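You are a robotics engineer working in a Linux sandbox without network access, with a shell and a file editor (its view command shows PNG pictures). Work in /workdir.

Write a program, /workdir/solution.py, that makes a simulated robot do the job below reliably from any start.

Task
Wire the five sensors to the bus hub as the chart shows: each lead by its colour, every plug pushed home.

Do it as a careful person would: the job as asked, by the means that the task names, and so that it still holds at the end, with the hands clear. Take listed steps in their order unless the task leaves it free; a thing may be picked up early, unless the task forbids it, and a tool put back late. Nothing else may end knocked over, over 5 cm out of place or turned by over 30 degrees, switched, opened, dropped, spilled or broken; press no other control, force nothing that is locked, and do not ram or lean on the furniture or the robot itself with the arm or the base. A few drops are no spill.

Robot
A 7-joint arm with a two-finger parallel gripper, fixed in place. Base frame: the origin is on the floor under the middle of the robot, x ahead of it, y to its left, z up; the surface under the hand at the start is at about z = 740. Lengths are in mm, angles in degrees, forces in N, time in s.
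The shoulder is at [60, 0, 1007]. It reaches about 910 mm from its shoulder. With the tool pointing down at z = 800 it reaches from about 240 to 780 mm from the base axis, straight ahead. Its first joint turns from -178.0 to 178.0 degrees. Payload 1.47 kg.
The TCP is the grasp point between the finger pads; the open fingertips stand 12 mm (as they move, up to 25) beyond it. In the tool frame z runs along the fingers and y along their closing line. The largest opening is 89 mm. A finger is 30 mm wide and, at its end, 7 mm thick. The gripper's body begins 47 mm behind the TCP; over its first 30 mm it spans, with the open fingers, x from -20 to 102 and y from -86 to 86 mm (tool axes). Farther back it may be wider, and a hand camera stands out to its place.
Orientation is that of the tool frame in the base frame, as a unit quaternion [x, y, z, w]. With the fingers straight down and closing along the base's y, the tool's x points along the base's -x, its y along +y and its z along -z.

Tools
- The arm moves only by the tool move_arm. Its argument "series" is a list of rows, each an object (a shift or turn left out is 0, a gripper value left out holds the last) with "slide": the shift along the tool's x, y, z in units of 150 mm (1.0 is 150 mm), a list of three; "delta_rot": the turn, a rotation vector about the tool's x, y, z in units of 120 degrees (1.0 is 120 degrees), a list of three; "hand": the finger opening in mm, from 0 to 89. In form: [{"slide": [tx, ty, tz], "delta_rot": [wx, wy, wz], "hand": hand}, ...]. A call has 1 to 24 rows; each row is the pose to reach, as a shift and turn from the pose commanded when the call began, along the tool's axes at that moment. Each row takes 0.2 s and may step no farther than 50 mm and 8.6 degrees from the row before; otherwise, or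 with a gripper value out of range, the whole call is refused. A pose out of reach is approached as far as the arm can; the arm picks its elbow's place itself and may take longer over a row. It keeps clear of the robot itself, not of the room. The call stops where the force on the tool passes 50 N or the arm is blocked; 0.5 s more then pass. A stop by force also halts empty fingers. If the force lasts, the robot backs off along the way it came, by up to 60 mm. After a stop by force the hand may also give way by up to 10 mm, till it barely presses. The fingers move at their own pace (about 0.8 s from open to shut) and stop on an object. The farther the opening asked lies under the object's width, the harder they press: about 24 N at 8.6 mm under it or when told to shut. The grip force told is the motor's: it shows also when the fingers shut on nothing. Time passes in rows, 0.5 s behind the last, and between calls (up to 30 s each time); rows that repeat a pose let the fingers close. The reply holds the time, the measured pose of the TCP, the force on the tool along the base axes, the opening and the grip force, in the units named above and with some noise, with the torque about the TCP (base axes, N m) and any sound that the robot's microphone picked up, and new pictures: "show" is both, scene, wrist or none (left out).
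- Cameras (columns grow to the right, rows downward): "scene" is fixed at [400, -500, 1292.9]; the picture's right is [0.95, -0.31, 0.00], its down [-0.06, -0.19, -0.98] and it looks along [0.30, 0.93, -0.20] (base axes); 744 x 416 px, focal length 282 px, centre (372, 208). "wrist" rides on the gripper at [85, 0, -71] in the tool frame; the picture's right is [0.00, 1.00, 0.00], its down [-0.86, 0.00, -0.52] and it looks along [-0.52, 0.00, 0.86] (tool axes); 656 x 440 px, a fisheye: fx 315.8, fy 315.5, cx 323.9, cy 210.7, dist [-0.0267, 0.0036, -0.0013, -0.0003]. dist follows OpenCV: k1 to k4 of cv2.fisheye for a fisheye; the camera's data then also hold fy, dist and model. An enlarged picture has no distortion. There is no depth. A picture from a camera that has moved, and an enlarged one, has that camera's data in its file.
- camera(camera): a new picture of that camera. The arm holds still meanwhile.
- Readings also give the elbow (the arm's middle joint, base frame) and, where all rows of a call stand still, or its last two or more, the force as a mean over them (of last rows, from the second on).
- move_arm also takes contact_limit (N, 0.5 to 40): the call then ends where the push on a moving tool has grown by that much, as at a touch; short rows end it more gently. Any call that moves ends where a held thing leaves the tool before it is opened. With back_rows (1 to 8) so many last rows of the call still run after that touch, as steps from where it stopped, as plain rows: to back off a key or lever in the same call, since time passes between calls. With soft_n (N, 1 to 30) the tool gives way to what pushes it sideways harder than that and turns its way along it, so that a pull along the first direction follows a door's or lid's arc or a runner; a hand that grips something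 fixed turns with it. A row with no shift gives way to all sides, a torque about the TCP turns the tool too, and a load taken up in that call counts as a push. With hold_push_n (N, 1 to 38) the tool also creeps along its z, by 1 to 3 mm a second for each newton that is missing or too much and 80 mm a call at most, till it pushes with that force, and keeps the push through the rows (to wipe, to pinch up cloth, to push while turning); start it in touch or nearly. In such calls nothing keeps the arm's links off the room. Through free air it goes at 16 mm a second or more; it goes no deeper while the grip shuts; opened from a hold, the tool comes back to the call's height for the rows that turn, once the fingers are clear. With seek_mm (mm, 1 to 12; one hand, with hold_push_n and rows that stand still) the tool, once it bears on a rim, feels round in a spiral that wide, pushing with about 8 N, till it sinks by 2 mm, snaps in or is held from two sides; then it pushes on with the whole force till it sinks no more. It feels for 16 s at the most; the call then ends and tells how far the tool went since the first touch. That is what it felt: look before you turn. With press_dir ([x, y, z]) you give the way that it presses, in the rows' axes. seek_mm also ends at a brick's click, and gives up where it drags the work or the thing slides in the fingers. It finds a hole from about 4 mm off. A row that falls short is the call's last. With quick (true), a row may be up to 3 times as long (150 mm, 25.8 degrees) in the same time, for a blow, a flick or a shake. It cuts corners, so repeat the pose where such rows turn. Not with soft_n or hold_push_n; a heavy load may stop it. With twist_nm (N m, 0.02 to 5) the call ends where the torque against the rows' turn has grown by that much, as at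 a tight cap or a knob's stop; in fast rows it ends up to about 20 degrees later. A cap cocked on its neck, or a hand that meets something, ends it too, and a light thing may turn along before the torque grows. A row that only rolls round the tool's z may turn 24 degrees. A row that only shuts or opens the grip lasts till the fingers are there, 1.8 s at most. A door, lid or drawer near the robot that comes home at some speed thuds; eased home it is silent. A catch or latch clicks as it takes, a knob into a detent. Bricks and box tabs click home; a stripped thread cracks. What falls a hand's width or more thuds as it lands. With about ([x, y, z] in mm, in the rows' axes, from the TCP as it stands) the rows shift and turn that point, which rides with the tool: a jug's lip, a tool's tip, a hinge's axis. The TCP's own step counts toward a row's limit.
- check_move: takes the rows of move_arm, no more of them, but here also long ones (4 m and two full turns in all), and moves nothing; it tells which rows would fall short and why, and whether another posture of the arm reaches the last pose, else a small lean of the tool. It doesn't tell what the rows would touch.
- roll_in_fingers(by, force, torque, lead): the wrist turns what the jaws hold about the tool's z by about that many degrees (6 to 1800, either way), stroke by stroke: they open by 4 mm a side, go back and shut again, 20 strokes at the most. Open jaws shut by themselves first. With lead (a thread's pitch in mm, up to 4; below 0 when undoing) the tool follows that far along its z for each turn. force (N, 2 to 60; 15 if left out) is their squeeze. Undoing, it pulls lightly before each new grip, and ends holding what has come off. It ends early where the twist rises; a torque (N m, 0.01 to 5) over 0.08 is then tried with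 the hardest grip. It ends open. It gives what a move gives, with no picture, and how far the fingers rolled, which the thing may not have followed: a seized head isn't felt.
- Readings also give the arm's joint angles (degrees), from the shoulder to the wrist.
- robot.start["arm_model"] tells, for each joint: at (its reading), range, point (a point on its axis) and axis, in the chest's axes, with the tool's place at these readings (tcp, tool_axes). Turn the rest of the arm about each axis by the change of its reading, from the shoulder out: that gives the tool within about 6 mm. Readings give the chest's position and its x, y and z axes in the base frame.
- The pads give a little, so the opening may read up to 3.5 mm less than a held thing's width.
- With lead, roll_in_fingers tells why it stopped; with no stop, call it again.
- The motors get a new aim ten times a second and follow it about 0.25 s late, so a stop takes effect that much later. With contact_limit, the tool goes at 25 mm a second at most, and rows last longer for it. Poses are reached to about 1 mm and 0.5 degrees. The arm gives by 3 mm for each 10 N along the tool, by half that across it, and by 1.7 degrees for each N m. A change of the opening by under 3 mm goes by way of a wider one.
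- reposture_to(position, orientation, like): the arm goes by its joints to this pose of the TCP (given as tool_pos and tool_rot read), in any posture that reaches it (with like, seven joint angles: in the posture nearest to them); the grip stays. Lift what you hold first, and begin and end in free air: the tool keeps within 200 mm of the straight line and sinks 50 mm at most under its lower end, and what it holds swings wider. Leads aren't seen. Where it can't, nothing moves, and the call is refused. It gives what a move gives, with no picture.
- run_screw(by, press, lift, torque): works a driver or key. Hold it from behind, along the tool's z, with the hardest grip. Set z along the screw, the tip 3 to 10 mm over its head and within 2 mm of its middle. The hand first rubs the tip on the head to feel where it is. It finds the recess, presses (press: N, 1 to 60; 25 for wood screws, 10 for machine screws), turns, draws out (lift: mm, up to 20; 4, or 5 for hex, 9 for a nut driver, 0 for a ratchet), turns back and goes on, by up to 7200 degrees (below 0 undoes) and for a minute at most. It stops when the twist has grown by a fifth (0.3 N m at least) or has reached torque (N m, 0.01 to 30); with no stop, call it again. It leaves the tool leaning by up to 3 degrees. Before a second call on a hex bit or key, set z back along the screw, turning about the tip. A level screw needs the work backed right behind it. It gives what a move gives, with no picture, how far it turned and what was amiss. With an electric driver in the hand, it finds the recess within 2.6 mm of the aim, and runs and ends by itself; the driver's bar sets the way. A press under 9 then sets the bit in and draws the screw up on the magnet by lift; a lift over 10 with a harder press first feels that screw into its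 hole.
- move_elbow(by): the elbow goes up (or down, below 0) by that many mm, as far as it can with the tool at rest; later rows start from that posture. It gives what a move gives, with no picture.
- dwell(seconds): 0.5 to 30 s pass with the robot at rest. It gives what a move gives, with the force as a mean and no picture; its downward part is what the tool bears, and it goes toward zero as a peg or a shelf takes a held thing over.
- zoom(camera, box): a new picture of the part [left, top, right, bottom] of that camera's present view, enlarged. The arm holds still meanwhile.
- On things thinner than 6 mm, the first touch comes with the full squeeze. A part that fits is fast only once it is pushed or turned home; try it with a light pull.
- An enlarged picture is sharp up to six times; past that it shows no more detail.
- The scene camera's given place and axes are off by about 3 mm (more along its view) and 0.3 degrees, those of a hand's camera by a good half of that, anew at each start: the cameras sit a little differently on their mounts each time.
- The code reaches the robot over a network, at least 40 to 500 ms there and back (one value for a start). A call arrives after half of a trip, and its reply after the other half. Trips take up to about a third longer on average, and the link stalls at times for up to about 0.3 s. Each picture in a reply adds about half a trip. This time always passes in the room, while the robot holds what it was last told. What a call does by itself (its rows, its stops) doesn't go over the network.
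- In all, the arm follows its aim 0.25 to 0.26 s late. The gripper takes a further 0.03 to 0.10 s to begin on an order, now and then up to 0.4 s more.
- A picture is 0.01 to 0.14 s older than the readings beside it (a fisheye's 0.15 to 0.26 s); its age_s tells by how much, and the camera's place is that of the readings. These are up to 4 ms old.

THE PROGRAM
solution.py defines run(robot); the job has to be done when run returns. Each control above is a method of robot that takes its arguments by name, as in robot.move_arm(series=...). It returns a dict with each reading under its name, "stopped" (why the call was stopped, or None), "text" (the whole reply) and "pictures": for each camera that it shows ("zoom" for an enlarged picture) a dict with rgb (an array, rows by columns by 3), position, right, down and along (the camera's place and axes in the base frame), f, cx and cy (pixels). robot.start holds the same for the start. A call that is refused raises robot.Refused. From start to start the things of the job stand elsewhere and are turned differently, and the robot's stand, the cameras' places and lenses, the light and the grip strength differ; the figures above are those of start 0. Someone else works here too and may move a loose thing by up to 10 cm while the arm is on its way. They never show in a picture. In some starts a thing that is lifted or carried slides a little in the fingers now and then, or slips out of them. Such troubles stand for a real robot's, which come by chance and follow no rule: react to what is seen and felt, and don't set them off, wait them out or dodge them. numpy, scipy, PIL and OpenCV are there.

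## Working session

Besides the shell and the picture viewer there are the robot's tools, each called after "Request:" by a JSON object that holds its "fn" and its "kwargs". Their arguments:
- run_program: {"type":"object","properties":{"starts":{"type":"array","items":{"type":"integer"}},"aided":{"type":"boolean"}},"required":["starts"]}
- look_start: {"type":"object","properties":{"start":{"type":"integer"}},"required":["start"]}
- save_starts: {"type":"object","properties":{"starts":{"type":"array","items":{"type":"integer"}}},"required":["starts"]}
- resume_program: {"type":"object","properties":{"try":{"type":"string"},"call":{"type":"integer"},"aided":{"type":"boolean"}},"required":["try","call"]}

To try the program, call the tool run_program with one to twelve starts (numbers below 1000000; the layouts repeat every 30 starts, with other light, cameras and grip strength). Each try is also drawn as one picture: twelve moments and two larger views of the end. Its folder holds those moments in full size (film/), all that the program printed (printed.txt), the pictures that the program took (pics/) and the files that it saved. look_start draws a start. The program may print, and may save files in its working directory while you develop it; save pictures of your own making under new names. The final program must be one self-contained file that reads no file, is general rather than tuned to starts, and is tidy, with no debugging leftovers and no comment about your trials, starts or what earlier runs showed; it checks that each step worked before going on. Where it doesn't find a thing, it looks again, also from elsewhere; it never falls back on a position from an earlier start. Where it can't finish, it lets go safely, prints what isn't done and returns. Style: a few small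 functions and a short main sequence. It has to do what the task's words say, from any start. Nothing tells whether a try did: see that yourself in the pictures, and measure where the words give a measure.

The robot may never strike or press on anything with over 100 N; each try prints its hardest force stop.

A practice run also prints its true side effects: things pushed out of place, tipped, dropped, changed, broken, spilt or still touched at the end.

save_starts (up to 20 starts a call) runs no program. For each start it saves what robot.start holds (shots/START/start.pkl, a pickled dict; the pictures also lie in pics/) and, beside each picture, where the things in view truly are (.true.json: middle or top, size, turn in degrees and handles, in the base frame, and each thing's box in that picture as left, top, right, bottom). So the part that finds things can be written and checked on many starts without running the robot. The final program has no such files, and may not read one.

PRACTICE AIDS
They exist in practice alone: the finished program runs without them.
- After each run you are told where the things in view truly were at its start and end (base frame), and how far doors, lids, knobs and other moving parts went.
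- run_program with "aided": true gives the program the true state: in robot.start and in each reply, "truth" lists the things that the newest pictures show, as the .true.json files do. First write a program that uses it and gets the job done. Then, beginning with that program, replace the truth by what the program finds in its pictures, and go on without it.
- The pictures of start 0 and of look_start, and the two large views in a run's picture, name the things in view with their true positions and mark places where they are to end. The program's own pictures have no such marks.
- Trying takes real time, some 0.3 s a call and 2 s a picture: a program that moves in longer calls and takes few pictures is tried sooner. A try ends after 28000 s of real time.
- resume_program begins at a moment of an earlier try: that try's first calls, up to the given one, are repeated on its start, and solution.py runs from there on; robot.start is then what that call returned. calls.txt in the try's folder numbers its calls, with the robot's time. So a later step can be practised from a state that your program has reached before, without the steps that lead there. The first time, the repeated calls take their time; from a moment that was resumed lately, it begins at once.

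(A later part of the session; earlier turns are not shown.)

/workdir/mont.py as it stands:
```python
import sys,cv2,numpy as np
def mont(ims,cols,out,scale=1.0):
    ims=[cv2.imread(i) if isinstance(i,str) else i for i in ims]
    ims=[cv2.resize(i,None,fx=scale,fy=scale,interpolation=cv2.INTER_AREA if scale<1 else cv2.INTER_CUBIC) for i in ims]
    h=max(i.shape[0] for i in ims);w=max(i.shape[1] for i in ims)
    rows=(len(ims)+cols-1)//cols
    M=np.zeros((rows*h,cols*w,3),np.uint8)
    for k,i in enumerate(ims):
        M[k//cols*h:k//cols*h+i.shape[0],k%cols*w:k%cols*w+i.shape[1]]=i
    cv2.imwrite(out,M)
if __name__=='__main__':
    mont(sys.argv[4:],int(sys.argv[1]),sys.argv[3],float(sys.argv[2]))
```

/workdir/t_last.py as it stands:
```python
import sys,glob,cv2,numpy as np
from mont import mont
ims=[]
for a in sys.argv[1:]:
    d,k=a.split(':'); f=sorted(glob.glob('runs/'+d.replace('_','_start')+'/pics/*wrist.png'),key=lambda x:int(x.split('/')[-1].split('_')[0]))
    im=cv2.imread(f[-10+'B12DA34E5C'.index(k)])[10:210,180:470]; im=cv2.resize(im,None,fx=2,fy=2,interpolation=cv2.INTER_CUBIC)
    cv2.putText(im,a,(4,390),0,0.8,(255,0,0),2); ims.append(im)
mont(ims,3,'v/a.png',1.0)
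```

Request:
{"fn": "run_program", "kwargs": {"starts": [51020,51021,51022,51023,51024,51025,51026,51027,51028,51029]}}

```text
start 51020: the program ran to its end; ended at 1484 s after 698 calls; force stops 0; side effects: none; picture: runs/038_start51020/film.png
truly, at the start (base frame, mm): red lead middle [436.0, 249.0, 746.0]; red plug middle [565.0, 244.0, 746.0], turned -105.0 degrees; red plug middle [553.0, 197.0, 746.0], turned -105.0 degrees; yellow lead middle [412.0, -67.0, 743.0]; yellow plug middle [542.0, -85.0, 746.0], turned -107.0 degrees; yellow plug middle [525.0, -130.0, 746.0], turned -109.0 degrees; green lead middle [428.0, -24.0, 743.0]; green plug middle [549.0, 26.0, 746.0], turned -74.0 degrees; green plug middle [553.0, -8.0, 746.0], turned -74.0 degrees; blue lead middle [346.0, 293.0, 742.0]; blue plug middle [471.0, 330.0, 746.0], turned -84.0 degrees; blue plug middle [476.0, 282.0, 746.0], turned -84.0 degrees; black lead middle [399.0, 154.0, 742.0]; black plug middle [529.0, 156.0, 746.0], turned -100.0 degrees; black plug middle [521.0, 109.0, 746.0], turned -100.0 degrees; knurled ring nut middle [345.0, 540.0, 746.0], turned -90.0 degrees
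truly, at the end (base frame, mm): red lead middle [453.0, 266.0, 755.0]; red plug middle [578.0, 310.0, 772.0], turned -90.0 degrees; red plug middle [578.0, 230.0, 772.0], turned -90.0 degrees; yellow lead middle [469.0, 71.0, 758.0]; yellow plug middle [578.0, 195.0, 772.0], turned -90.0 degrees; yellow plug middle [578.0, -60.0, 772.0], turned -90.0 degrees; green lead middle [462.0, 267.0, 758.0]; green plug middle [578.0, 380.0, 772.0], turned -90.0 degrees; green plug middle [578.0, 160.0, 772.0], turned -90.0 degrees; blue lead middle [469.0, -2.0, 757.0]; blue plug middle [578.0, 125.0, 772.0], turned -90.0 degrees; blue plug middle [578.0, -130.0, 772.0], turned -90.0 degrees; black lead middle [453.0, 51.0, 753.0]; black plug middle [578.0, 90.0, 772.0], turned -90.0 degrees; black plug middle [578.0, 10.0, 772.0], turned -90.0 degrees
The yellow plug for port 2 didn't go in at this attempt.
All ten plugs are home.

start 51021: the program ran to its end; ended at 1305 s after 609 calls; force stops 0; side effects: none; picture: runs/038_start51021/film.png
truly, at the start (base frame, mm): red lead middle [270.0, 348.0, 743.0]; red plug middle [284.0, 482.0, 746.0], turned -16.0 degrees; red plug middle [326.0, 460.0, 746.0], turned -16.0 degrees; yellow lead middle [458.0, 230.0, 744.0]; yellow plug middle [544.0, 338.0, 746.0], turned -49.0 degrees; yellow plug middle [569.0, 282.0, 746.0], turned -45.0 degrees; green lead middle [469.0, 267.0, 743.0]; green plug middle [482.0, 395.0, 746.0], turned -18.0 degrees; green plug middle [529.0, 384.0, 746.0], turned -14.0 degrees; blue lead middle [185.0, 488.0, 742.0]; blue plug middle [204.0, 617.0, 746.0], turned -19.0 degrees; blue plug middle [250.0, 601.0, 746.0], turned -19.0 degrees; black lead middle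 [328.0, 320.0, 743.0]; black plug middle [384.0, 433.0, 746.0], turned -39.0 degrees; black plug middle [426.0, 410.0, 746.0], turned -38.0 degrees
truly, at the end (base frame, mm): red lead middle [271.0, 511.0, 753.0]; red plug middle [331.0, 628.0, 772.0], turned -45.0 degrees; red plug middle [387.0, 571.0, 772.0], turned -45.0 degrees; yellow lead middle [426.0, 380.0, 754.0]; yellow plug middle [412.0, 547.0, 772.0], turned -45.0 degrees; yellow plug middle [592.0, 366.0, 772.0], turned -45.0 degrees; green lead middle [284.0, 523.0, 763.0]; green plug middle [437.0, 522.0, 772.0], turned -45.0 degrees; green plug middle [281.0, 677.0, 772.0], turned 114.0 degrees; blue lead middle [474.0, 331.0, 757.0]; blue plug middle [462.0, 497.0, 772.0], turned -45.0 degrees; blue plug middle [642.0, 317.0, 772.0], turned -45.0 degrees; black lead middle [430.0, 353.0, 755.0]; black plug middle [543.0, 416.0, 772.0], turned 135.0 degrees; black plug middle [486.0, 472.0, 772.0], turned 135.0 degrees
Something was heard to fall.
All ten plugs are home.

start 51022: the program ran to its end; ended at 1685 s after 774 calls; force stops 0; side effects: none; picture: runs/038_start51022/film.png
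truly, at the start (base frame, mm): red lead middle [213.0, 419.0, 744.0]; red plug middle [328.0, 476.0, 746.0], turned -69.0 degrees; red plug middle [342.0, 430.0, 746.0], turned -76.0 degrees; yellow lead middle [482.0, 141.0, 743.0]; yellow plug middle [573.0, 229.0, 746.0], turned -60.0 degrees; yellow plug middle [604.0, 192.0, 746.0], turned -58.0 degrees; green lead middle [457.0, 220.0, 744.0]; green plug middle [503.0, 344.0, 746.0], turned -30.0 degrees; green plug middle [541.0, 315.0, 746.0], turned -31.0 degrees; blue lead middle [184.0, 495.0, 744.0]; blue plug middle [256.0, 605.0, 746.0], turned -44.0 degrees; blue plug middle [289.0, 570.0, 746.0], turned -45.0 degrees; black lead middle [301.0, 373.0, 742.0]; black plug middle [407.0, 450.0, 746.0], turned -69.0 degrees; black plug middle [424.0, 405.0, 746.0], turned -69.0 degrees
truly, at the end (base frame, mm): red lead middle [272.0, 447.0, 770.0]; red plug middle [387.0, 500.0, 772.0], turned 135.0 degrees; red plug middle [331.0, 557.0, 772.0], turned 135.0 degrees; yellow lead middle [425.0, 308.0, 756.0]; yellow plug middle [412.0, 476.0, 772.0], turned -45.0 degrees; yellow plug middle [592.0, 296.0, 772.0], turned -45.0 degrees; green lead middle [278.0, 448.0, 756.0]; green plug middle [281.0, 607.0, 772.0], turned -45.0 degrees; green plug middle [437.0, 451.0, 772.0], turned -45.0 degrees; blue lead middle [479.0, 257.0, 760.0]; blue plug middle [642.0, 246.0, 772.0], turned 135.0 degrees; blue plug middle [462.0, 426.0, 772.0], turned 135.0 degrees; black lead middle [434.0, 278.0, 753.0]; black plug middle [486.0, 402.0, 772.0], turned -45.0 degrees; black plug middle [543.0, 345.0, 772.0], turned -45.0 degrees
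The black lead didn't get to its lane at this attempt.
Something was heard to fall.
All ten plugs are home.

start 51023: the program ran to its end; ended at 1220 s after 596 calls; force stops 0; side effects: none; picture: runs/038_start51023/film.png
truly, at the start (base frame, mm): red lead middle [144.0, 549.0, 742.0]; red plug middle [249.0, 631.0, 746.0], turned -73.0 degrees; red plug middle [264.0, 585.0, 746.0], turned -73.0 degrees; yellow lead middle [296.0, 275.0, 744.0]; yellow plug middle [417.0, 321.0, 746.0], turned -75.0 degrees; yellow plug middle [427.0, 274.0, 746.0], turned -80.0 degrees; green lead middle [239.0, 280.0, 743.0]; green plug middle [288.0, 402.0, 746.0], turned -34.0 degrees; green plug middle [327.0, 373.0, 746.0], turned -34.0 degrees; blue lead middle [51.0, 588.0, 742.0]; blue plug middle [165.0, 650.0, 746.0], turned -72.0 degrees; blue plug middle [180.0, 604.0, 746.0], turned -72.0 degrees; black lead middle [226.0, 432.0, 742.0]; black plug middle [327.0, 514.0, 746.0], turned -62.0 degrees; black plug middle [350.0, 472.0, 746.0], turned -62.0 degrees
truly, at the end (base frame, mm): red lead middle [177.0, 537.0, 754.0]; red plug middle [225.0, 663.0, 772.0], turned -45.0 degrees; red plug middle [281.0, 607.0, 772.0], turned -45.0 degrees; yellow lead middle [318.0, 418.0, 754.0]; yellow plug middle [306.0, 582.0, 772.0], turned -45.0 degrees; yellow plug middle [486.0, 402.0, 772.0], turned -45.0 degrees; green lead middle [173.0, 554.0, 758.0]; green plug middle [175.0, 713.0, 772.0], turned -45.0 degrees; green plug middle [331.0, 557.0, 772.0], turned -45.0 degrees; blue lead middle [368.0, 366.0, 757.0]; blue plug middle [356.0, 532.0, 772.0], turned -45.0 degrees; blue plug middle [536.0, 352.0, 772.0], turned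 -45.0 degrees; black lead middle [318.0, 393.0, 754.0]; black plug middle [380.0, 508.0, 772.0], turned -45.0 degrees; black plug middle [437.0, 451.0, 772.0], turned -45.0 degrees
All ten plugs are home.

start 51024: the program ran to its end; ended at 1212 s after 552 calls; force stops 0; side effects: none; picture: runs/038_start51024/film.png
truly, at the start (base frame, mm): red lead middle [209.0, 392.0, 742.0]; red plug middle [260.0, 511.0, 746.0], turned -34.0 degrees; red plug middle [299.0, 484.0, 746.0], turned -34.0 degrees; yellow lead middle [326.0, 226.0, 742.0]; yellow plug middle [383.0, 343.0, 746.0], turned -37.0 degrees; yellow plug middle [422.0, 314.0, 746.0], turned -37.0 degrees; green lead middle [427.0, 280.0, 743.0]; green plug middle [484.0, 396.0, 746.0], turned -37.0 degrees; green plug middle [522.0, 367.0, 746.0], turned -37.0 degrees; blue lead middle [61.0, 602.0, 742.0]; blue plug middle [170.0, 672.0, 746.0], turned -68.0 degrees; blue plug middle [188.0, 628.0, 746.0], turned -68.0 degrees; black lead middle [342.0, 427.0, 742.0]; black plug middle [345.0, 557.0, 746.0], turned -12.0 degrees; black plug middle [392.0, 547.0, 746.0], turned -12.0 degrees; orange brush block middle [46.0, 718.0, 777.0], turned -45.0 degrees
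truly, at the end (base frame, mm): red lead middle [236.0, 545.0, 754.0]; red plug middle [296.0, 663.0, 772.0], turned -45.0 degrees; red plug middle [352.0, 607.0, 772.0], turned -45.0 degrees; yellow lead middle [391.0, 416.0, 755.0]; yellow plug middle [377.0, 582.0, 772.0], turned -45.0 degrees; yellow plug middle [557.0, 402.0, 772.0], turned -45.0 degrees; green lead middle [243.0, 552.0, 757.0]; green plug middle [246.0, 713.0, 772.0], turned -45.0 degrees; green plug middle [402.0, 557.0, 772.0], turned -45.0 degrees; blue lead middle [439.0, 366.0, 757.0]; blue plug middle [426.0, 532.0, 772.0], turned -45.0 degrees; blue plug middle [607.0, 352.0, 772.0], turned -45.0 degrees; black lead middle [389.0, 393.0, 754.0]; black plug middle [451.0, 508.0, 772.0], turned -45.0 degrees; black plug middle [507.0, 451.0, 772.0], turned -45.0 degrees
All ten plugs are home.

start 51025: the program ran to its end; ended at 1566 s after 638 calls; force stops 0; side effects: none; picture: runs/038_start51025/film.png
truly, at the start (base frame, mm): red lead middle [228.0, 523.0, 742.0]; red plug middle [326.0, 608.0, 746.0], turned -60.0 degrees; red plug middle [350.0, 567.0, 746.0], turned -60.0 degrees; yellow lead middle [370.0, 221.0, 742.0]; yellow plug middle [474.0, 299.0, 746.0], turned -64.0 degrees; yellow plug middle [495.0, 256.0, 746.0], turned -64.0 degrees; green lead middle [346.0, 343.0, 742.0]; green plug middle [428.0, 444.0, 746.0], turned -50.0 degrees; green plug middle [459.0, 407.0, 746.0], turned -50.0 degrees; blue lead middle [112.0, 589.0, 742.0]; blue plug middle [195.0, 690.0, 746.0], turned -50.0 degrees; blue plug middle [226.0, 653.0, 746.0], turned -50.0 degrees; black lead middle [272.0, 383.0, 742.0]; black plug middle [342.0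, 493.0, 746.0], turned -43.0 degrees; black plug middle [377.0, 460.0, 746.0], turned -43.0 degrees
truly, at the end (base frame, mm): red lead middle [237.0, 545.0, 754.0]; red plug middle [296.0, 663.0, 772.0], turned -45.0 degrees; red plug middle [352.0, 607.0, 772.0], turned -45.0 degrees; yellow lead middle [390.0, 416.0, 757.0]; yellow plug middle [377.0, 582.0, 772.0], turned -45.0 degrees; yellow plug middle [557.0, 402.0, 772.0], turned -45.0 degrees; green lead middle [243.0, 552.0, 757.0]; green plug middle [246.0, 713.0, 772.0], turned -45.0 degrees; green plug middle [402.0, 557.0, 772.0], turned -45.0 degrees; blue lead middle [444.0, 363.0, 760.0]; blue plug middle [426.0, 532.0, 772.0], turned -45.0 degrees; blue plug middle [606.0, 352.0, 772.0], turned -45.0 degrees; black lead middle [390.0, 392.0, 753.0]; black plug middle [451.0, 508.0, 772.0], turned -45.0 degrees; black plug middle [508.0, 451.0, 772.0], turned -45.0 degrees
The blue lead didn't get to its lane at this attempt.
The blue plug for port 4 didn't go in at this attempt.
The blue lead didn't get to its lane at this attempt.
All ten plugs are home.

start 51026: the program ran to its end; ended at 1178 s after 576 calls; force stops 0; side effects: none; picture: runs/038_start51026/film.png
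truly, at the start (base frame, mm): red lead middle [173.0, 433.0, 742.0]; red plug middle [215.0, 555.0, 746.0], turned -30.0 degrees; red plug middle [257.0, 532.0, 746.0], turned -30.0 degrees; yellow lead middle [343.0, 189.0, 743.0]; yellow plug middle [407.0, 301.0, 746.0], turned -38.0 degrees; yellow plug middle [444.0, 271.0, 746.0], turned -39.0 degrees; green lead middle [385.0, 279.0, 742.0]; green plug middle [421.0, 390.0, 746.0], turned -40.0 degrees; green plug middle [473.0, 388.0, 746.0], turned -28.0 degrees; blue lead middle [59.0, 627.0, 742.0]; blue plug middle [164.0, 703.0, 746.0], turned -65.0 degrees; blue plug middle [185.0, 660.0, 746.0], turned -65.0 degrees; black lead middle [272.0, 360.0, 742.0]; black plug middle [291.0, 488.0, 746.0], turned -19.0 degrees; black plug middle [337.0, 472.0, 746.0], turned -19.0 degrees; orange brush block middle [11.0, 682.0, 777.0], turned -45.0 degrees
truly, at the end (base frame, mm): red lead middle [201.0, 509.0, 754.0]; red plug middle [260.0, 628.0, 772.0], turned -45.0 degrees; red plug middle [317.0, 571.0, 772.0], turned -45.0 degrees; yellow lead middle [354.0, 380.0, 756.0]; yellow plug middle [342.0, 547.0, 772.0], turned -45.0 degrees; yellow plug middle [522.0, 366.0, 772.0], turned -45.0 degrees; green lead middle [209.0, 516.0, 757.0]; green plug middle [211.0, 677.0, 772.0], turned -45.0 degrees; green plug middle [366.0, 522.0, 772.0], turned -45.0 degrees; blue lead middle [403.0, 331.0, 757.0]; blue plug middle [391.0, 497.0, 772.0], turned -45.0 degrees; blue plug middle [571.0, 317.0, 772.0], turned -45.0 degrees; black lead middle [354.0, 357.0, 753.0]; black plug middle [416.0, 472.0, 772.0], turned -45.0 degrees; black plug middle [472.0, 416.0, 772.0], turned -45.0 degrees
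The blue lead didn't get to its lane at this attempt.
All ten plugs are home.

start 51027: the program ran to its end; ended at 1351 s after 565 calls; force stops 0; side effects: none; picture: runs/038_start51027/film.png
truly, at the start (base frame, mm): red lead middle [142.0, 453.0, 742.0]; red plug middle [187.0, 575.0, 746.0], turned -31.0 degrees; red plug middle [229.0, 550.0, 746.0], turned -31.0 degrees; yellow lead middle [358.0, 265.0, 743.0]; yellow plug middle [475.0, 323.0, 746.0], turned -73.0 degrees; yellow plug middle [487.0, 276.0, 746.0], turned -70.0 degrees; green lead middle [366.0, 273.0, 744.0]; green plug middle [383.0, 402.0, 746.0], turned -20.0 degrees; green plug middle [429.0, 387.0, 746.0], turned -21.0 degrees; blue lead middle [3.0, 545.0, 742.0]; blue plug middle [102.0, 629.0, 746.0], turned -60.0 degrees; blue plug middle [126.0, 588.0, 746.0], turned -60.0 degrees; black lead middle [226.0, 370.0, 742.0]; black plug middle [300.0, 477.0, 746.0], turned -45.0 degrees; black plug middle [334.0, 443.0, 746.0], turned -45.0 degrees
truly, at the end (base frame, mm): red lead middle [167.0, 544.0, 754.0]; red plug middle [225.0, 663.0, 772.0], turned -45.0 degrees; red plug middle [281.0, 607.0, 772.0], turned -45.0 degrees; yellow lead middle [322.0, 414.0, 759.0]; yellow plug middle [486.0, 402.0, 772.0], turned 135.0 degrees; yellow plug middle [306.0, 582.0, 772.0], turned 135.0 degrees; green lead middle [174.0, 551.0, 758.0]; green plug middle [175.0, 713.0, 772.0], turned -45.0 degrees; green plug middle [331.0, 557.0, 772.0], turned -45.0 degrees; blue lead middle [368.0, 366.0, 757.0]; blue plug middle [356.0, 532.0, 772.0], turned -45.0 degrees; blue plug middle [536.0, 352.0, 772.0], turned -45.0 degrees; black lead middle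 [318.0, 393.0, 753.0]; black plug middle [380.0, 508.0, 772.0], turned -45.0 degrees; black plug middle [437.0, 451.0, 772.0], turned -45.0 degrees
Something was heard to fall.
All ten plugs are home.

start 51028: the program ran to its end; ended at 1210 s after 599 calls; force stops 0; side effects: none; picture: runs/038_start51028/film.png
truly, at the start (base frame, mm): red lead middle [362.0, 191.0, 742.0]; red plug middle [468.0, 265.0, 746.0], turned -66.0 degrees; red plug middle [488.0, 221.0, 746.0], turned -66.0 degrees; yellow lead middle [430.0, -137.0, 742.0]; yellow plug middle [554.0, -101.0, 746.0], turned -85.0 degrees; yellow plug middle [559.0, -149.0, 746.0], turned -85.0 degrees; green lead middle [400.0, 18.0, 742.0]; green plug middle [522.0, 62.0, 746.0], turned -81.0 degrees; green plug middle [530.0, 14.0, 746.0], turned -81.0 degrees; blue lead middle [307.0, 390.0, 742.0]; blue plug middle [433.0, 356.0, 746.0], turned -116.0 degrees; blue plug middle [412.0, 313.0, 746.0], turned -116.0 degrees; black lead middle [430.0, 240.0, 747.0]; black plug middle [556.0, 215.0, 746.0], turned -113.0 degrees; black plug middle [537.0, 171.0, 746.0], turned -113.0 degrees; brown stock carton middle [725.0, -335.0, 760.0], turned -87.0 degrees
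truly, at the end (base frame, mm): red lead middle [452.0, 267.0, 754.0]; red plug middle [578.0, 310.0, 772.0], turned -90.0 degrees; red plug middle [578.0, 230.0, 772.0], turned -90.0 degrees; yellow lead middle [469.0, 68.0, 758.0]; yellow plug middle [578.0, 195.0, 772.0], turned -90.0 degrees; yellow plug middle [578.0, -60.0, 772.0], turned -91.0 degrees; green lead middle [462.0, 268.0, 758.0]; green plug middle [578.0, 380.0, 772.0], turned -90.0 degrees; green plug middle [578.0, 160.0, 772.0], turned -90.0 degrees; blue lead middle [469.0, 1.0, 759.0]; blue plug middle [578.0, 125.0, 772.0], turned -90.0 degrees; blue plug middle [578.0, -130.0, 772.0], turned -90.0 degrees; black lead middle [454.0, 52.0, 755.0]; black plug middle [578.0, 90.0, 772.0], turned -90.0 degrees; black plug middle [578.0, 10.0, 772.0], turned -90.0 degrees
The green lead didn't get to its lane at this attempt.
All ten plugs are home.

start 51029: the program ran to its end; ended at 1184 s after 598 calls; force stops 0; side effects: none; picture: runs/038_start51029/film.png
truly, at the start (base frame, mm): red lead middle [168.0, 580.0, 744.0]; red plug middle [279.0, 660.0, 746.0], turned -62.0 degrees; red plug middle [290.0, 599.0, 746.0], turned -66.0 degrees; yellow lead middle [444.0, 255.0, 742.0]; yellow plug middle [444.0, 385.0, 746.0], turned -11.0 degrees; yellow plug middle [491.0, 376.0, 746.0], turned -11.0 degrees; green lead middle [300.0, 352.0, 742.0]; green plug middle [373.0, 459.0, 746.0], turned -45.0 degrees; green plug middle [407.0, 425.0, 746.0], turned -45.0 degrees; blue lead middle [198.0, 587.0, 743.0]; blue plug middle [194.0, 719.0, 746.0], turned -9.0 degrees; blue plug middle [240.0, 707.0, 746.0], turned -10.0 degrees; black lead middle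 [201.0, 427.0, 742.0]; black plug middle [266.0, 540.0, 746.0], turned -40.0 degrees; black plug middle [302.0, 509.0, 746.0], turned -40.0 degrees; knurled ring nut middle [-67.0, 697.0, 746.0], turned -45.0 degrees
truly, at the end (base frame, mm): red lead middle [201.0, 588.0, 767.0]; red plug middle [317.0, 642.0, 772.0], turned 135.0 degrees; red plug middle [260.0, 698.0, 772.0], turned 135.0 degrees; yellow lead middle [355.0, 451.0, 755.0]; yellow plug middle [341.0, 617.0, 772.0], turned -45.0 degrees; yellow plug middle [522.0, 437.0, 772.0], turned -45.0 degrees; green lead middle [207.0, 589.0, 758.0]; green plug middle [211.0, 748.0, 772.0], turned -44.0 degrees; green plug middle [366.0, 593.0, 772.0], turned -45.0 degrees; blue lead middle [404.0, 401.0, 758.0]; blue plug middle [391.0, 568.0, 772.0], turned -45.0 degrees; blue plug middle [571.0, 387.0, 772.0], turned -45.0 degrees; black lead middle [358.0, 423.0, 755.0]; black plug middle [416.0, 543.0, 772.0], turned -45.0 degrees; black plug middle [472.0, 486.0, 772.0], turned -45.0 degrees
The green lead didn't get to its lane at this attempt.
All ten plugs are home.
```

```bash
cd /workdir && cmp final_v3.py solution.py && echo same && wc -l solution.py && python t_last.py 038_51021:A 038_51021:3 038_51022:1 038_51027:2 037_51011:1 038_51029:B; ls -la v/a.png
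```

```text
same
1129 solution.py
-rw-r--r-- 1 agent agent 1548352 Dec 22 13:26 v/a.png
```

```bash
cd /workdir && grep -nE "open\(|imwrite|pickle|truth|DBG|\.load\(|\.save\(" solution.py; python -m pyflakes solution.py 2>&1 | head; grep -nE "^(def|class) " solution.py | wc -l; ls
```

```text
python3.13: No module named pyflakes
82
S.py
base.py
cam.py
cl.py
col.npy
d_plan.py
ex1.py
ex10.py
ex11.py
ex12.py
ex13.py
ex14.py
ex15.py
ex2.py
ex3.py
ex4.py
ex5.py
ex6.py
ex7.py
ex8.py
ex9.py
exbase.py
final.py
final_v1.py
final_v2.py
final_v3.py
kin.py
lay.pkl
lay.py
lg.py
lg.sh
lib.py
lint.py
log.txt
lp.py
mk.sh
mkfinal.sh
mont.py
old_60_plan.py
ortho.py
pics
runs
shots
solution.py
src
src_v1
src_v2
src_v3
src_v4
src_v5
start0
t_bench.py
t_cal.py
t_calls.py
t_chart.py
t_col.py
t_end.py
t_fit.py
t_gap.py
t_gap2.py
t_gap3.py
t_gap4.py
t_hang.py
t_hang2.py
t_hook.py
t_hue.py
t_l2.py
t_l3.py
t_l4.py
t_last.py
t_lay.py
t_p.py
t_plan.py
t_port.py
t_rail.py
t_see.py
t_top.py
tr.py
uniq.py
v
vm.py
```

View /workdir/v/a.png

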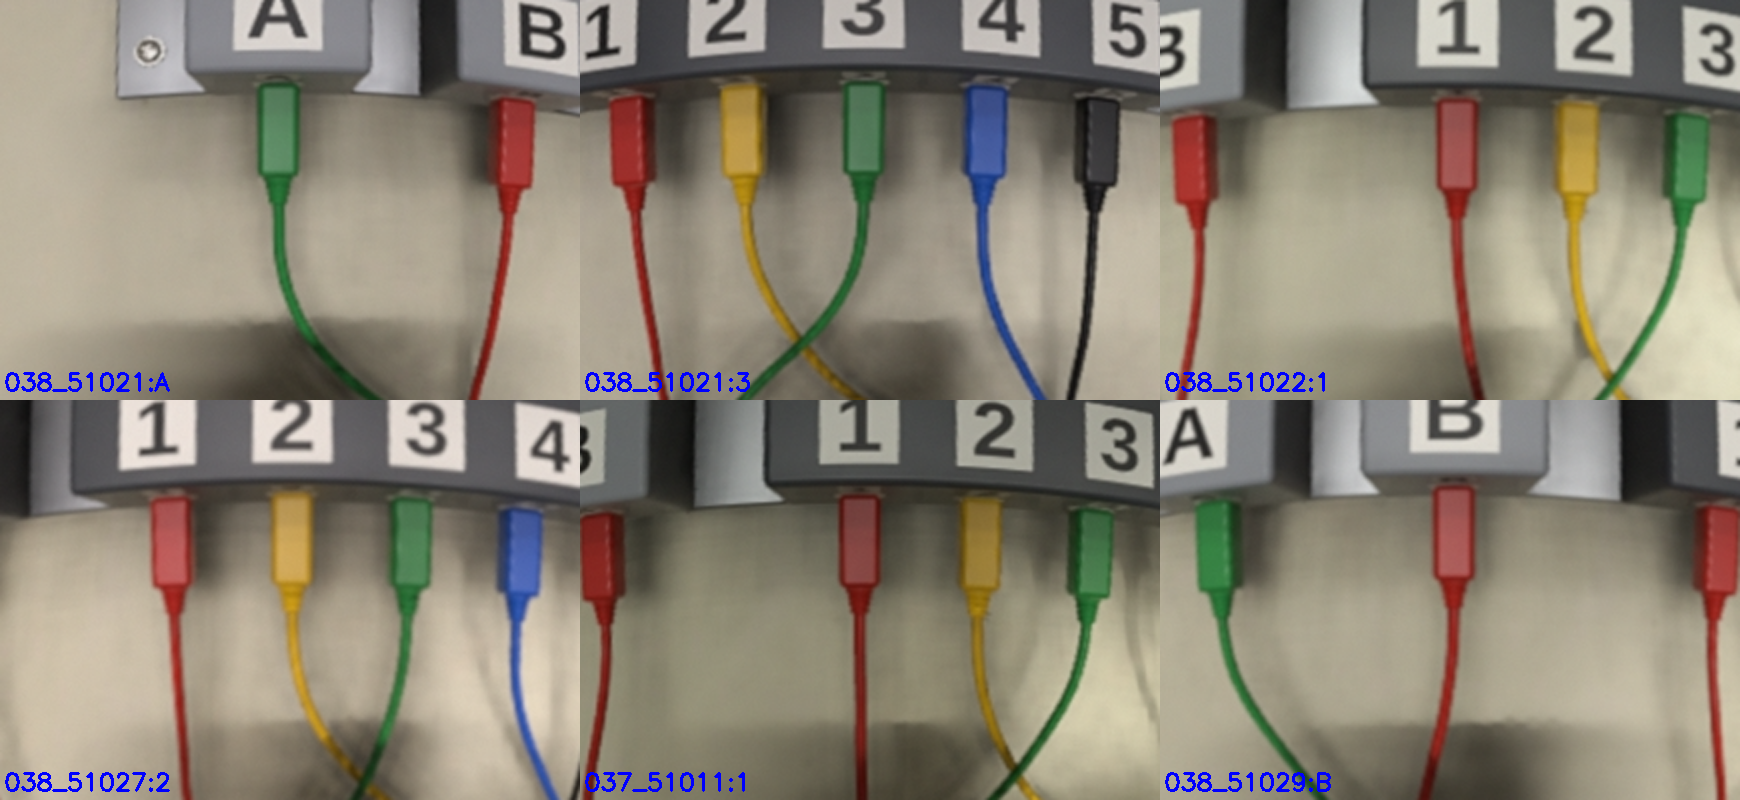

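```bash
cd /workdir && python lint.py solution.py; sed -n 1,60p solution.py; echo ...; tail -130 solution.py
```

```text
unused top ['run']
Arm unused [] set()
Rail unused [] set()
Grip unused [] set()
Job unused [] set()
top_view unused {'layer'}
100 functions; longest [(24, 'connect'), (24, 'loose_plugs'), (25, 'find_plugs'), (25, 'step_costs'), (26, 'lift_into_lane'), (27, 'fit_rail')]
"""Wire the five sensors to the bus hub as the chart behind the rail shows.

The hand's camera finds the rail, reads the chart and looks the bench over. Leads that lie in each
other's way are lifted apart by their bends; then each plug is gripped and pushed in until it snaps.
"""
from collections import namedtuple

import cv2
import numpy as np
from scipy import ndimage
from scipy.optimize import least_squares
from scipy.spatial.transform import Rotation as Rot

UP = np.array([0.0, 0.0, 1.0])
SHOULDER = np.array([60.0, 0.0, 1007.0])
NOMINAL_BENCH = 740.0

# The rail: each port's place along it from port 3, and the heights over the bench (mm).
PORTS = dict(zip("AB12345CDE", (-220, -150, -70, -35, 0, 35, 70, 150, 220, 290)))
PORT_HEIGHT, LABEL_HEIGHT, LABEL_BACK = 32.0, 55.9, 17.2

# A place on the bench is a complex number: along the rail + 1j * out from it. The bench's near right corner:
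BENCH_EDGE = 388 + 333j

# A plug: a square body with a pin. Its place is the middle of the body's front face.
BODY_WIDTH, BODY_LENGTH, PIN_LENGTH = 12.0, 28.0, 14.0
HUES = {"red": 27, "yellow": 85, "green": 177, "blue": 241}
COLOURS = (*HUES, "black")

# A cable: its width, its length from a plug to the bend, and each colour's darkness, redness and yellowness.
CABLE_WIDTH, LEG = 3.0, 215.0
CABLE_LOOKS = np.array([(0.55, 0.42, 0.25), (0.28, 0.09, 0.37), (0.46, -0.23, 0.08),
                        (0.45, -0.09, -0.32), (0.85, 0.02, 0.05)])

# The chart draws the rail to scale; the middle of the row of wires under its boxes, by the rail.
CHART_WIRES, CHART_LEAN, CHART_SCALE = (35, -161, 202), 28, 0.68

# The fingers, nearly shut: how far they stand beyond the TCP, half their width, and two openings.
FINGER_REACH, FINGER_HALF = 24.5, 15.0
AJAR, NARROW = 22.0, 15.0
CAMERA_MOUNT = np.array([85.0, 0.0, -71.0])

# From where the bench is looked over: along the rail, out from it, and the hand's turn.
SURVEY_VIEWS = ((180, 150, 180), (-110, 150, 180), (-110, 290, 180), (180, 290, 180),
                (35, 190, 180), (-270, 200, 200), (320, 200, 160))

# Limits: steps in all, misses with a plug before its lead is lifted, lifts of a lead before the others go first,
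# and attempts at a plug that is in its socket but not home.
MOST_MOVES, MOST_MISSES, MOST_LIFTS, MOST_REDOS = 40, 4, 6, 4


def ahead(heading):
    return np.array([np.cos(np.radians(heading)), np.sin(np.radians(heading)), 0.0])


def rightward(heading):
    return ahead(heading - 90)


def heading_of(vector):
...
        views = find_plugs(arm, job, range(len(COLOURS)), 4)
    job.leads = {}
    for lead, shown in enumerate(top_view(views, job.rail, BENCH, 330)):
        plugs = [job.rail.place(plug.middle) for key, plug in job.loose.items() if key[0] == lead]
        plugs += list(job.ports[lead, job.seated[lead]] + 1j * BODY_LENGTH)
        if plugs or shown.any():
            job.leads[lead] = find_lead(shown, plugs)


def connect(arm, job, lead, end):
    """Take a loose plug to its port; if it doesn't go in, it is laid back. Where a cable might get
    between the fingers, the plug is only drawn clear, unless that has been tried often enough."""
    rail, port = job.rail, job.chart[lead, end]
    sight = look_down_on(arm, rail, COLOURS[lead], job.loose[lead, end])
    if sight is None:
        return
    cam, plug, _, clutter = sight
    trouble, opening, back = clearest_grip(cam, clutter, plug)
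    if trouble > 30 and (job.misses[lead, end] + 1) % MOST_MISSES:
        tug_free(arm, rail, *sight, job.misses[lead, end] // 2)
        return
    source = plug.middle + BODY_LENGTH / 2 * ahead(plug.heading), plug.heading
    target = rail.port(port) - (PIN_LENGTH + 18) * rail.inward, rail.heading
    height = 2.0 if trouble < 40 else 4.5
    grip = reaching_grip([source, (rail.port(port) - PIN_LENGTH * rail.inward, rail.heading)], back, height)
    if take(arm, grip, *source, opening, 8 - height):
        if might_hook(cam, clutter, plug):
            arm.go(arm.pos - 32 * ahead(plug.heading) + 3 * UP, step=5, contact_limit=5)
        if carry(arm, rail, grip, *target) and plug_in(arm, rail, grip, port):
            job.seated[lead, end] = job.home[lead, end] = True
        elif holds_plug(arm):
            lay_down(arm, rail, grip, *source)
    let_go(arm, max(opening, NARROW + 4))


def plug_in_lead(arm, job, lead):
    """Both plugs of a lead, first the one on the side to which the lead has to go."""
    ends = np.flatnonzero(~job.seated[lead])
    rightmost_first = job.ports[lead].mean() > job.leads[lead].plugs.real.mean()
    for count, end in enumerate(ends[::-1] if rightmost_first else ends):
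        if count:
            find_plugs(arm, job, [lead], 1)
        if (lead, end) in job.loose:
            connect(arm, job, lead, end)
        if job.seated[lead, end]:
            check_port(arm, job, lead, end)
        if not job.seated[lead, end]:
            print(f"The {COLOURS[lead]} plug for port {job.chart[lead, end]} didn't go in at this attempt.")
            job.misses[lead, end] += 1
            break


def move_lead(arm, job, lead, lane):
    """Lift a lead into a lane; less high if it is plugged in at one end."""
    spot = find_grip(arm, job.rail, lead, job.leads[lead], job.failed_lifts[lead])
    size = 0.6 if job.seated[lead].any() else 1.0
    job.lifts[lead] += 1
    if spot and lift_into_lane(arm, job.rail, job.leads[lead], *spot, lane, size):
        job.misses[lead], job.failed_lifts[lead] = 0, 0
    else:
        print(f"The {COLOURS[lead]} lead didn't get to its lane at this attempt.")
        job.failed_lifts[lead] += 1


def redo_plug(arm, job, lead, end, gap, snapped):
    """Push a plug home that is in its socket but hasn't snapped in. One that won't go, or snapped in
    but isn't flush, may have a cable caught behind it: it is drawn out and laid on the bench."""
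    rail, port = job.rail, job.chart[lead, end]
    front = rail.port(port) - gap * rail.inward
    grip = reaching_grip([(front, rail.heading)], 6)
    if take(arm, grip, front, rail.heading, AJAR, 4) and not snapped and push_home(arm, rail, grip):
        job.home[lead, end] = True
    elif holds_plug(arm) and draw_out(arm, rail):
        lay_down(arm, rail, grip, rail.at(PORTS[port], 110, 0), rail.heading)
        job.seated[lead, end] = False
    elif arm.opening < BODY_WIDTH / 2:
        job.seated[lead, end] = False
    let_go(arm)


def check_port(arm, job, lead, end):
    """Look at a port, and see to a plug there that isn't home; true if one had to be seen to."""
    rail, port, snapped = job.rail, job.chart[lead, end], job.home[lead, end]
    gap = plug_at_port(view_from(arm, rail, PORTS[port], 95, 135, 180, -10), COLOURS[lead], rail, port)
    job.seated[lead, end] |= gap is not None
    job.home[lead, end] &= gap is not None and gap < 0.8
    if job.home[lead, end] or not job.seated[lead, end] or job.redone[lead, end] >= MOST_REDOS:
        return False
    job.redone[lead, end] += 1
    redo_plug(arm, job, lead, end, gap or 0, snapped)
    return True


def check_ports(arm, job, keys):
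    """Check all of these ports; true if a plug had to be seen to."""
    return any([check_port(arm, job, *key) for key in keys])


def do_step(arm, job, lead, lane):
    if lane is None:
        plug_in_lead(arm, job, lead)
    else:
        move_lead(arm, job, lead, lane)


def wire_up(arm, job):
    """Look, and do the next step, until all plugs are in and a last round shows nothing more to see to."""
    for _ in range(MOST_MOVES):
        survey(arm, job)
        step = next_step(job)
        if step:
            do_step(arm, job, *step)
        elif not job.seated.all():
            break
        if job.seated.all() and not check_ports(arm, job, np.ndindex(job.seated.shape)):
            break


def run(robot):
    arm = Arm(robot)
    rail = find_rail(arm)
    chart = rail and read_chart(arm, rail)
    if not chart:
        print("Not done: no lead is plugged in, as the", "chart can't be read." if rail else "rail isn't found.")
        return
    job = Job(rail, chart)
    arm.grip(AJAR)
    wire_up(arm, job)
    arm.go(arm.pos + 80 * UP)
    print("Not done: " + ", ".join(job.undone()) if job.undone() else "All ten plugs are home.")
```

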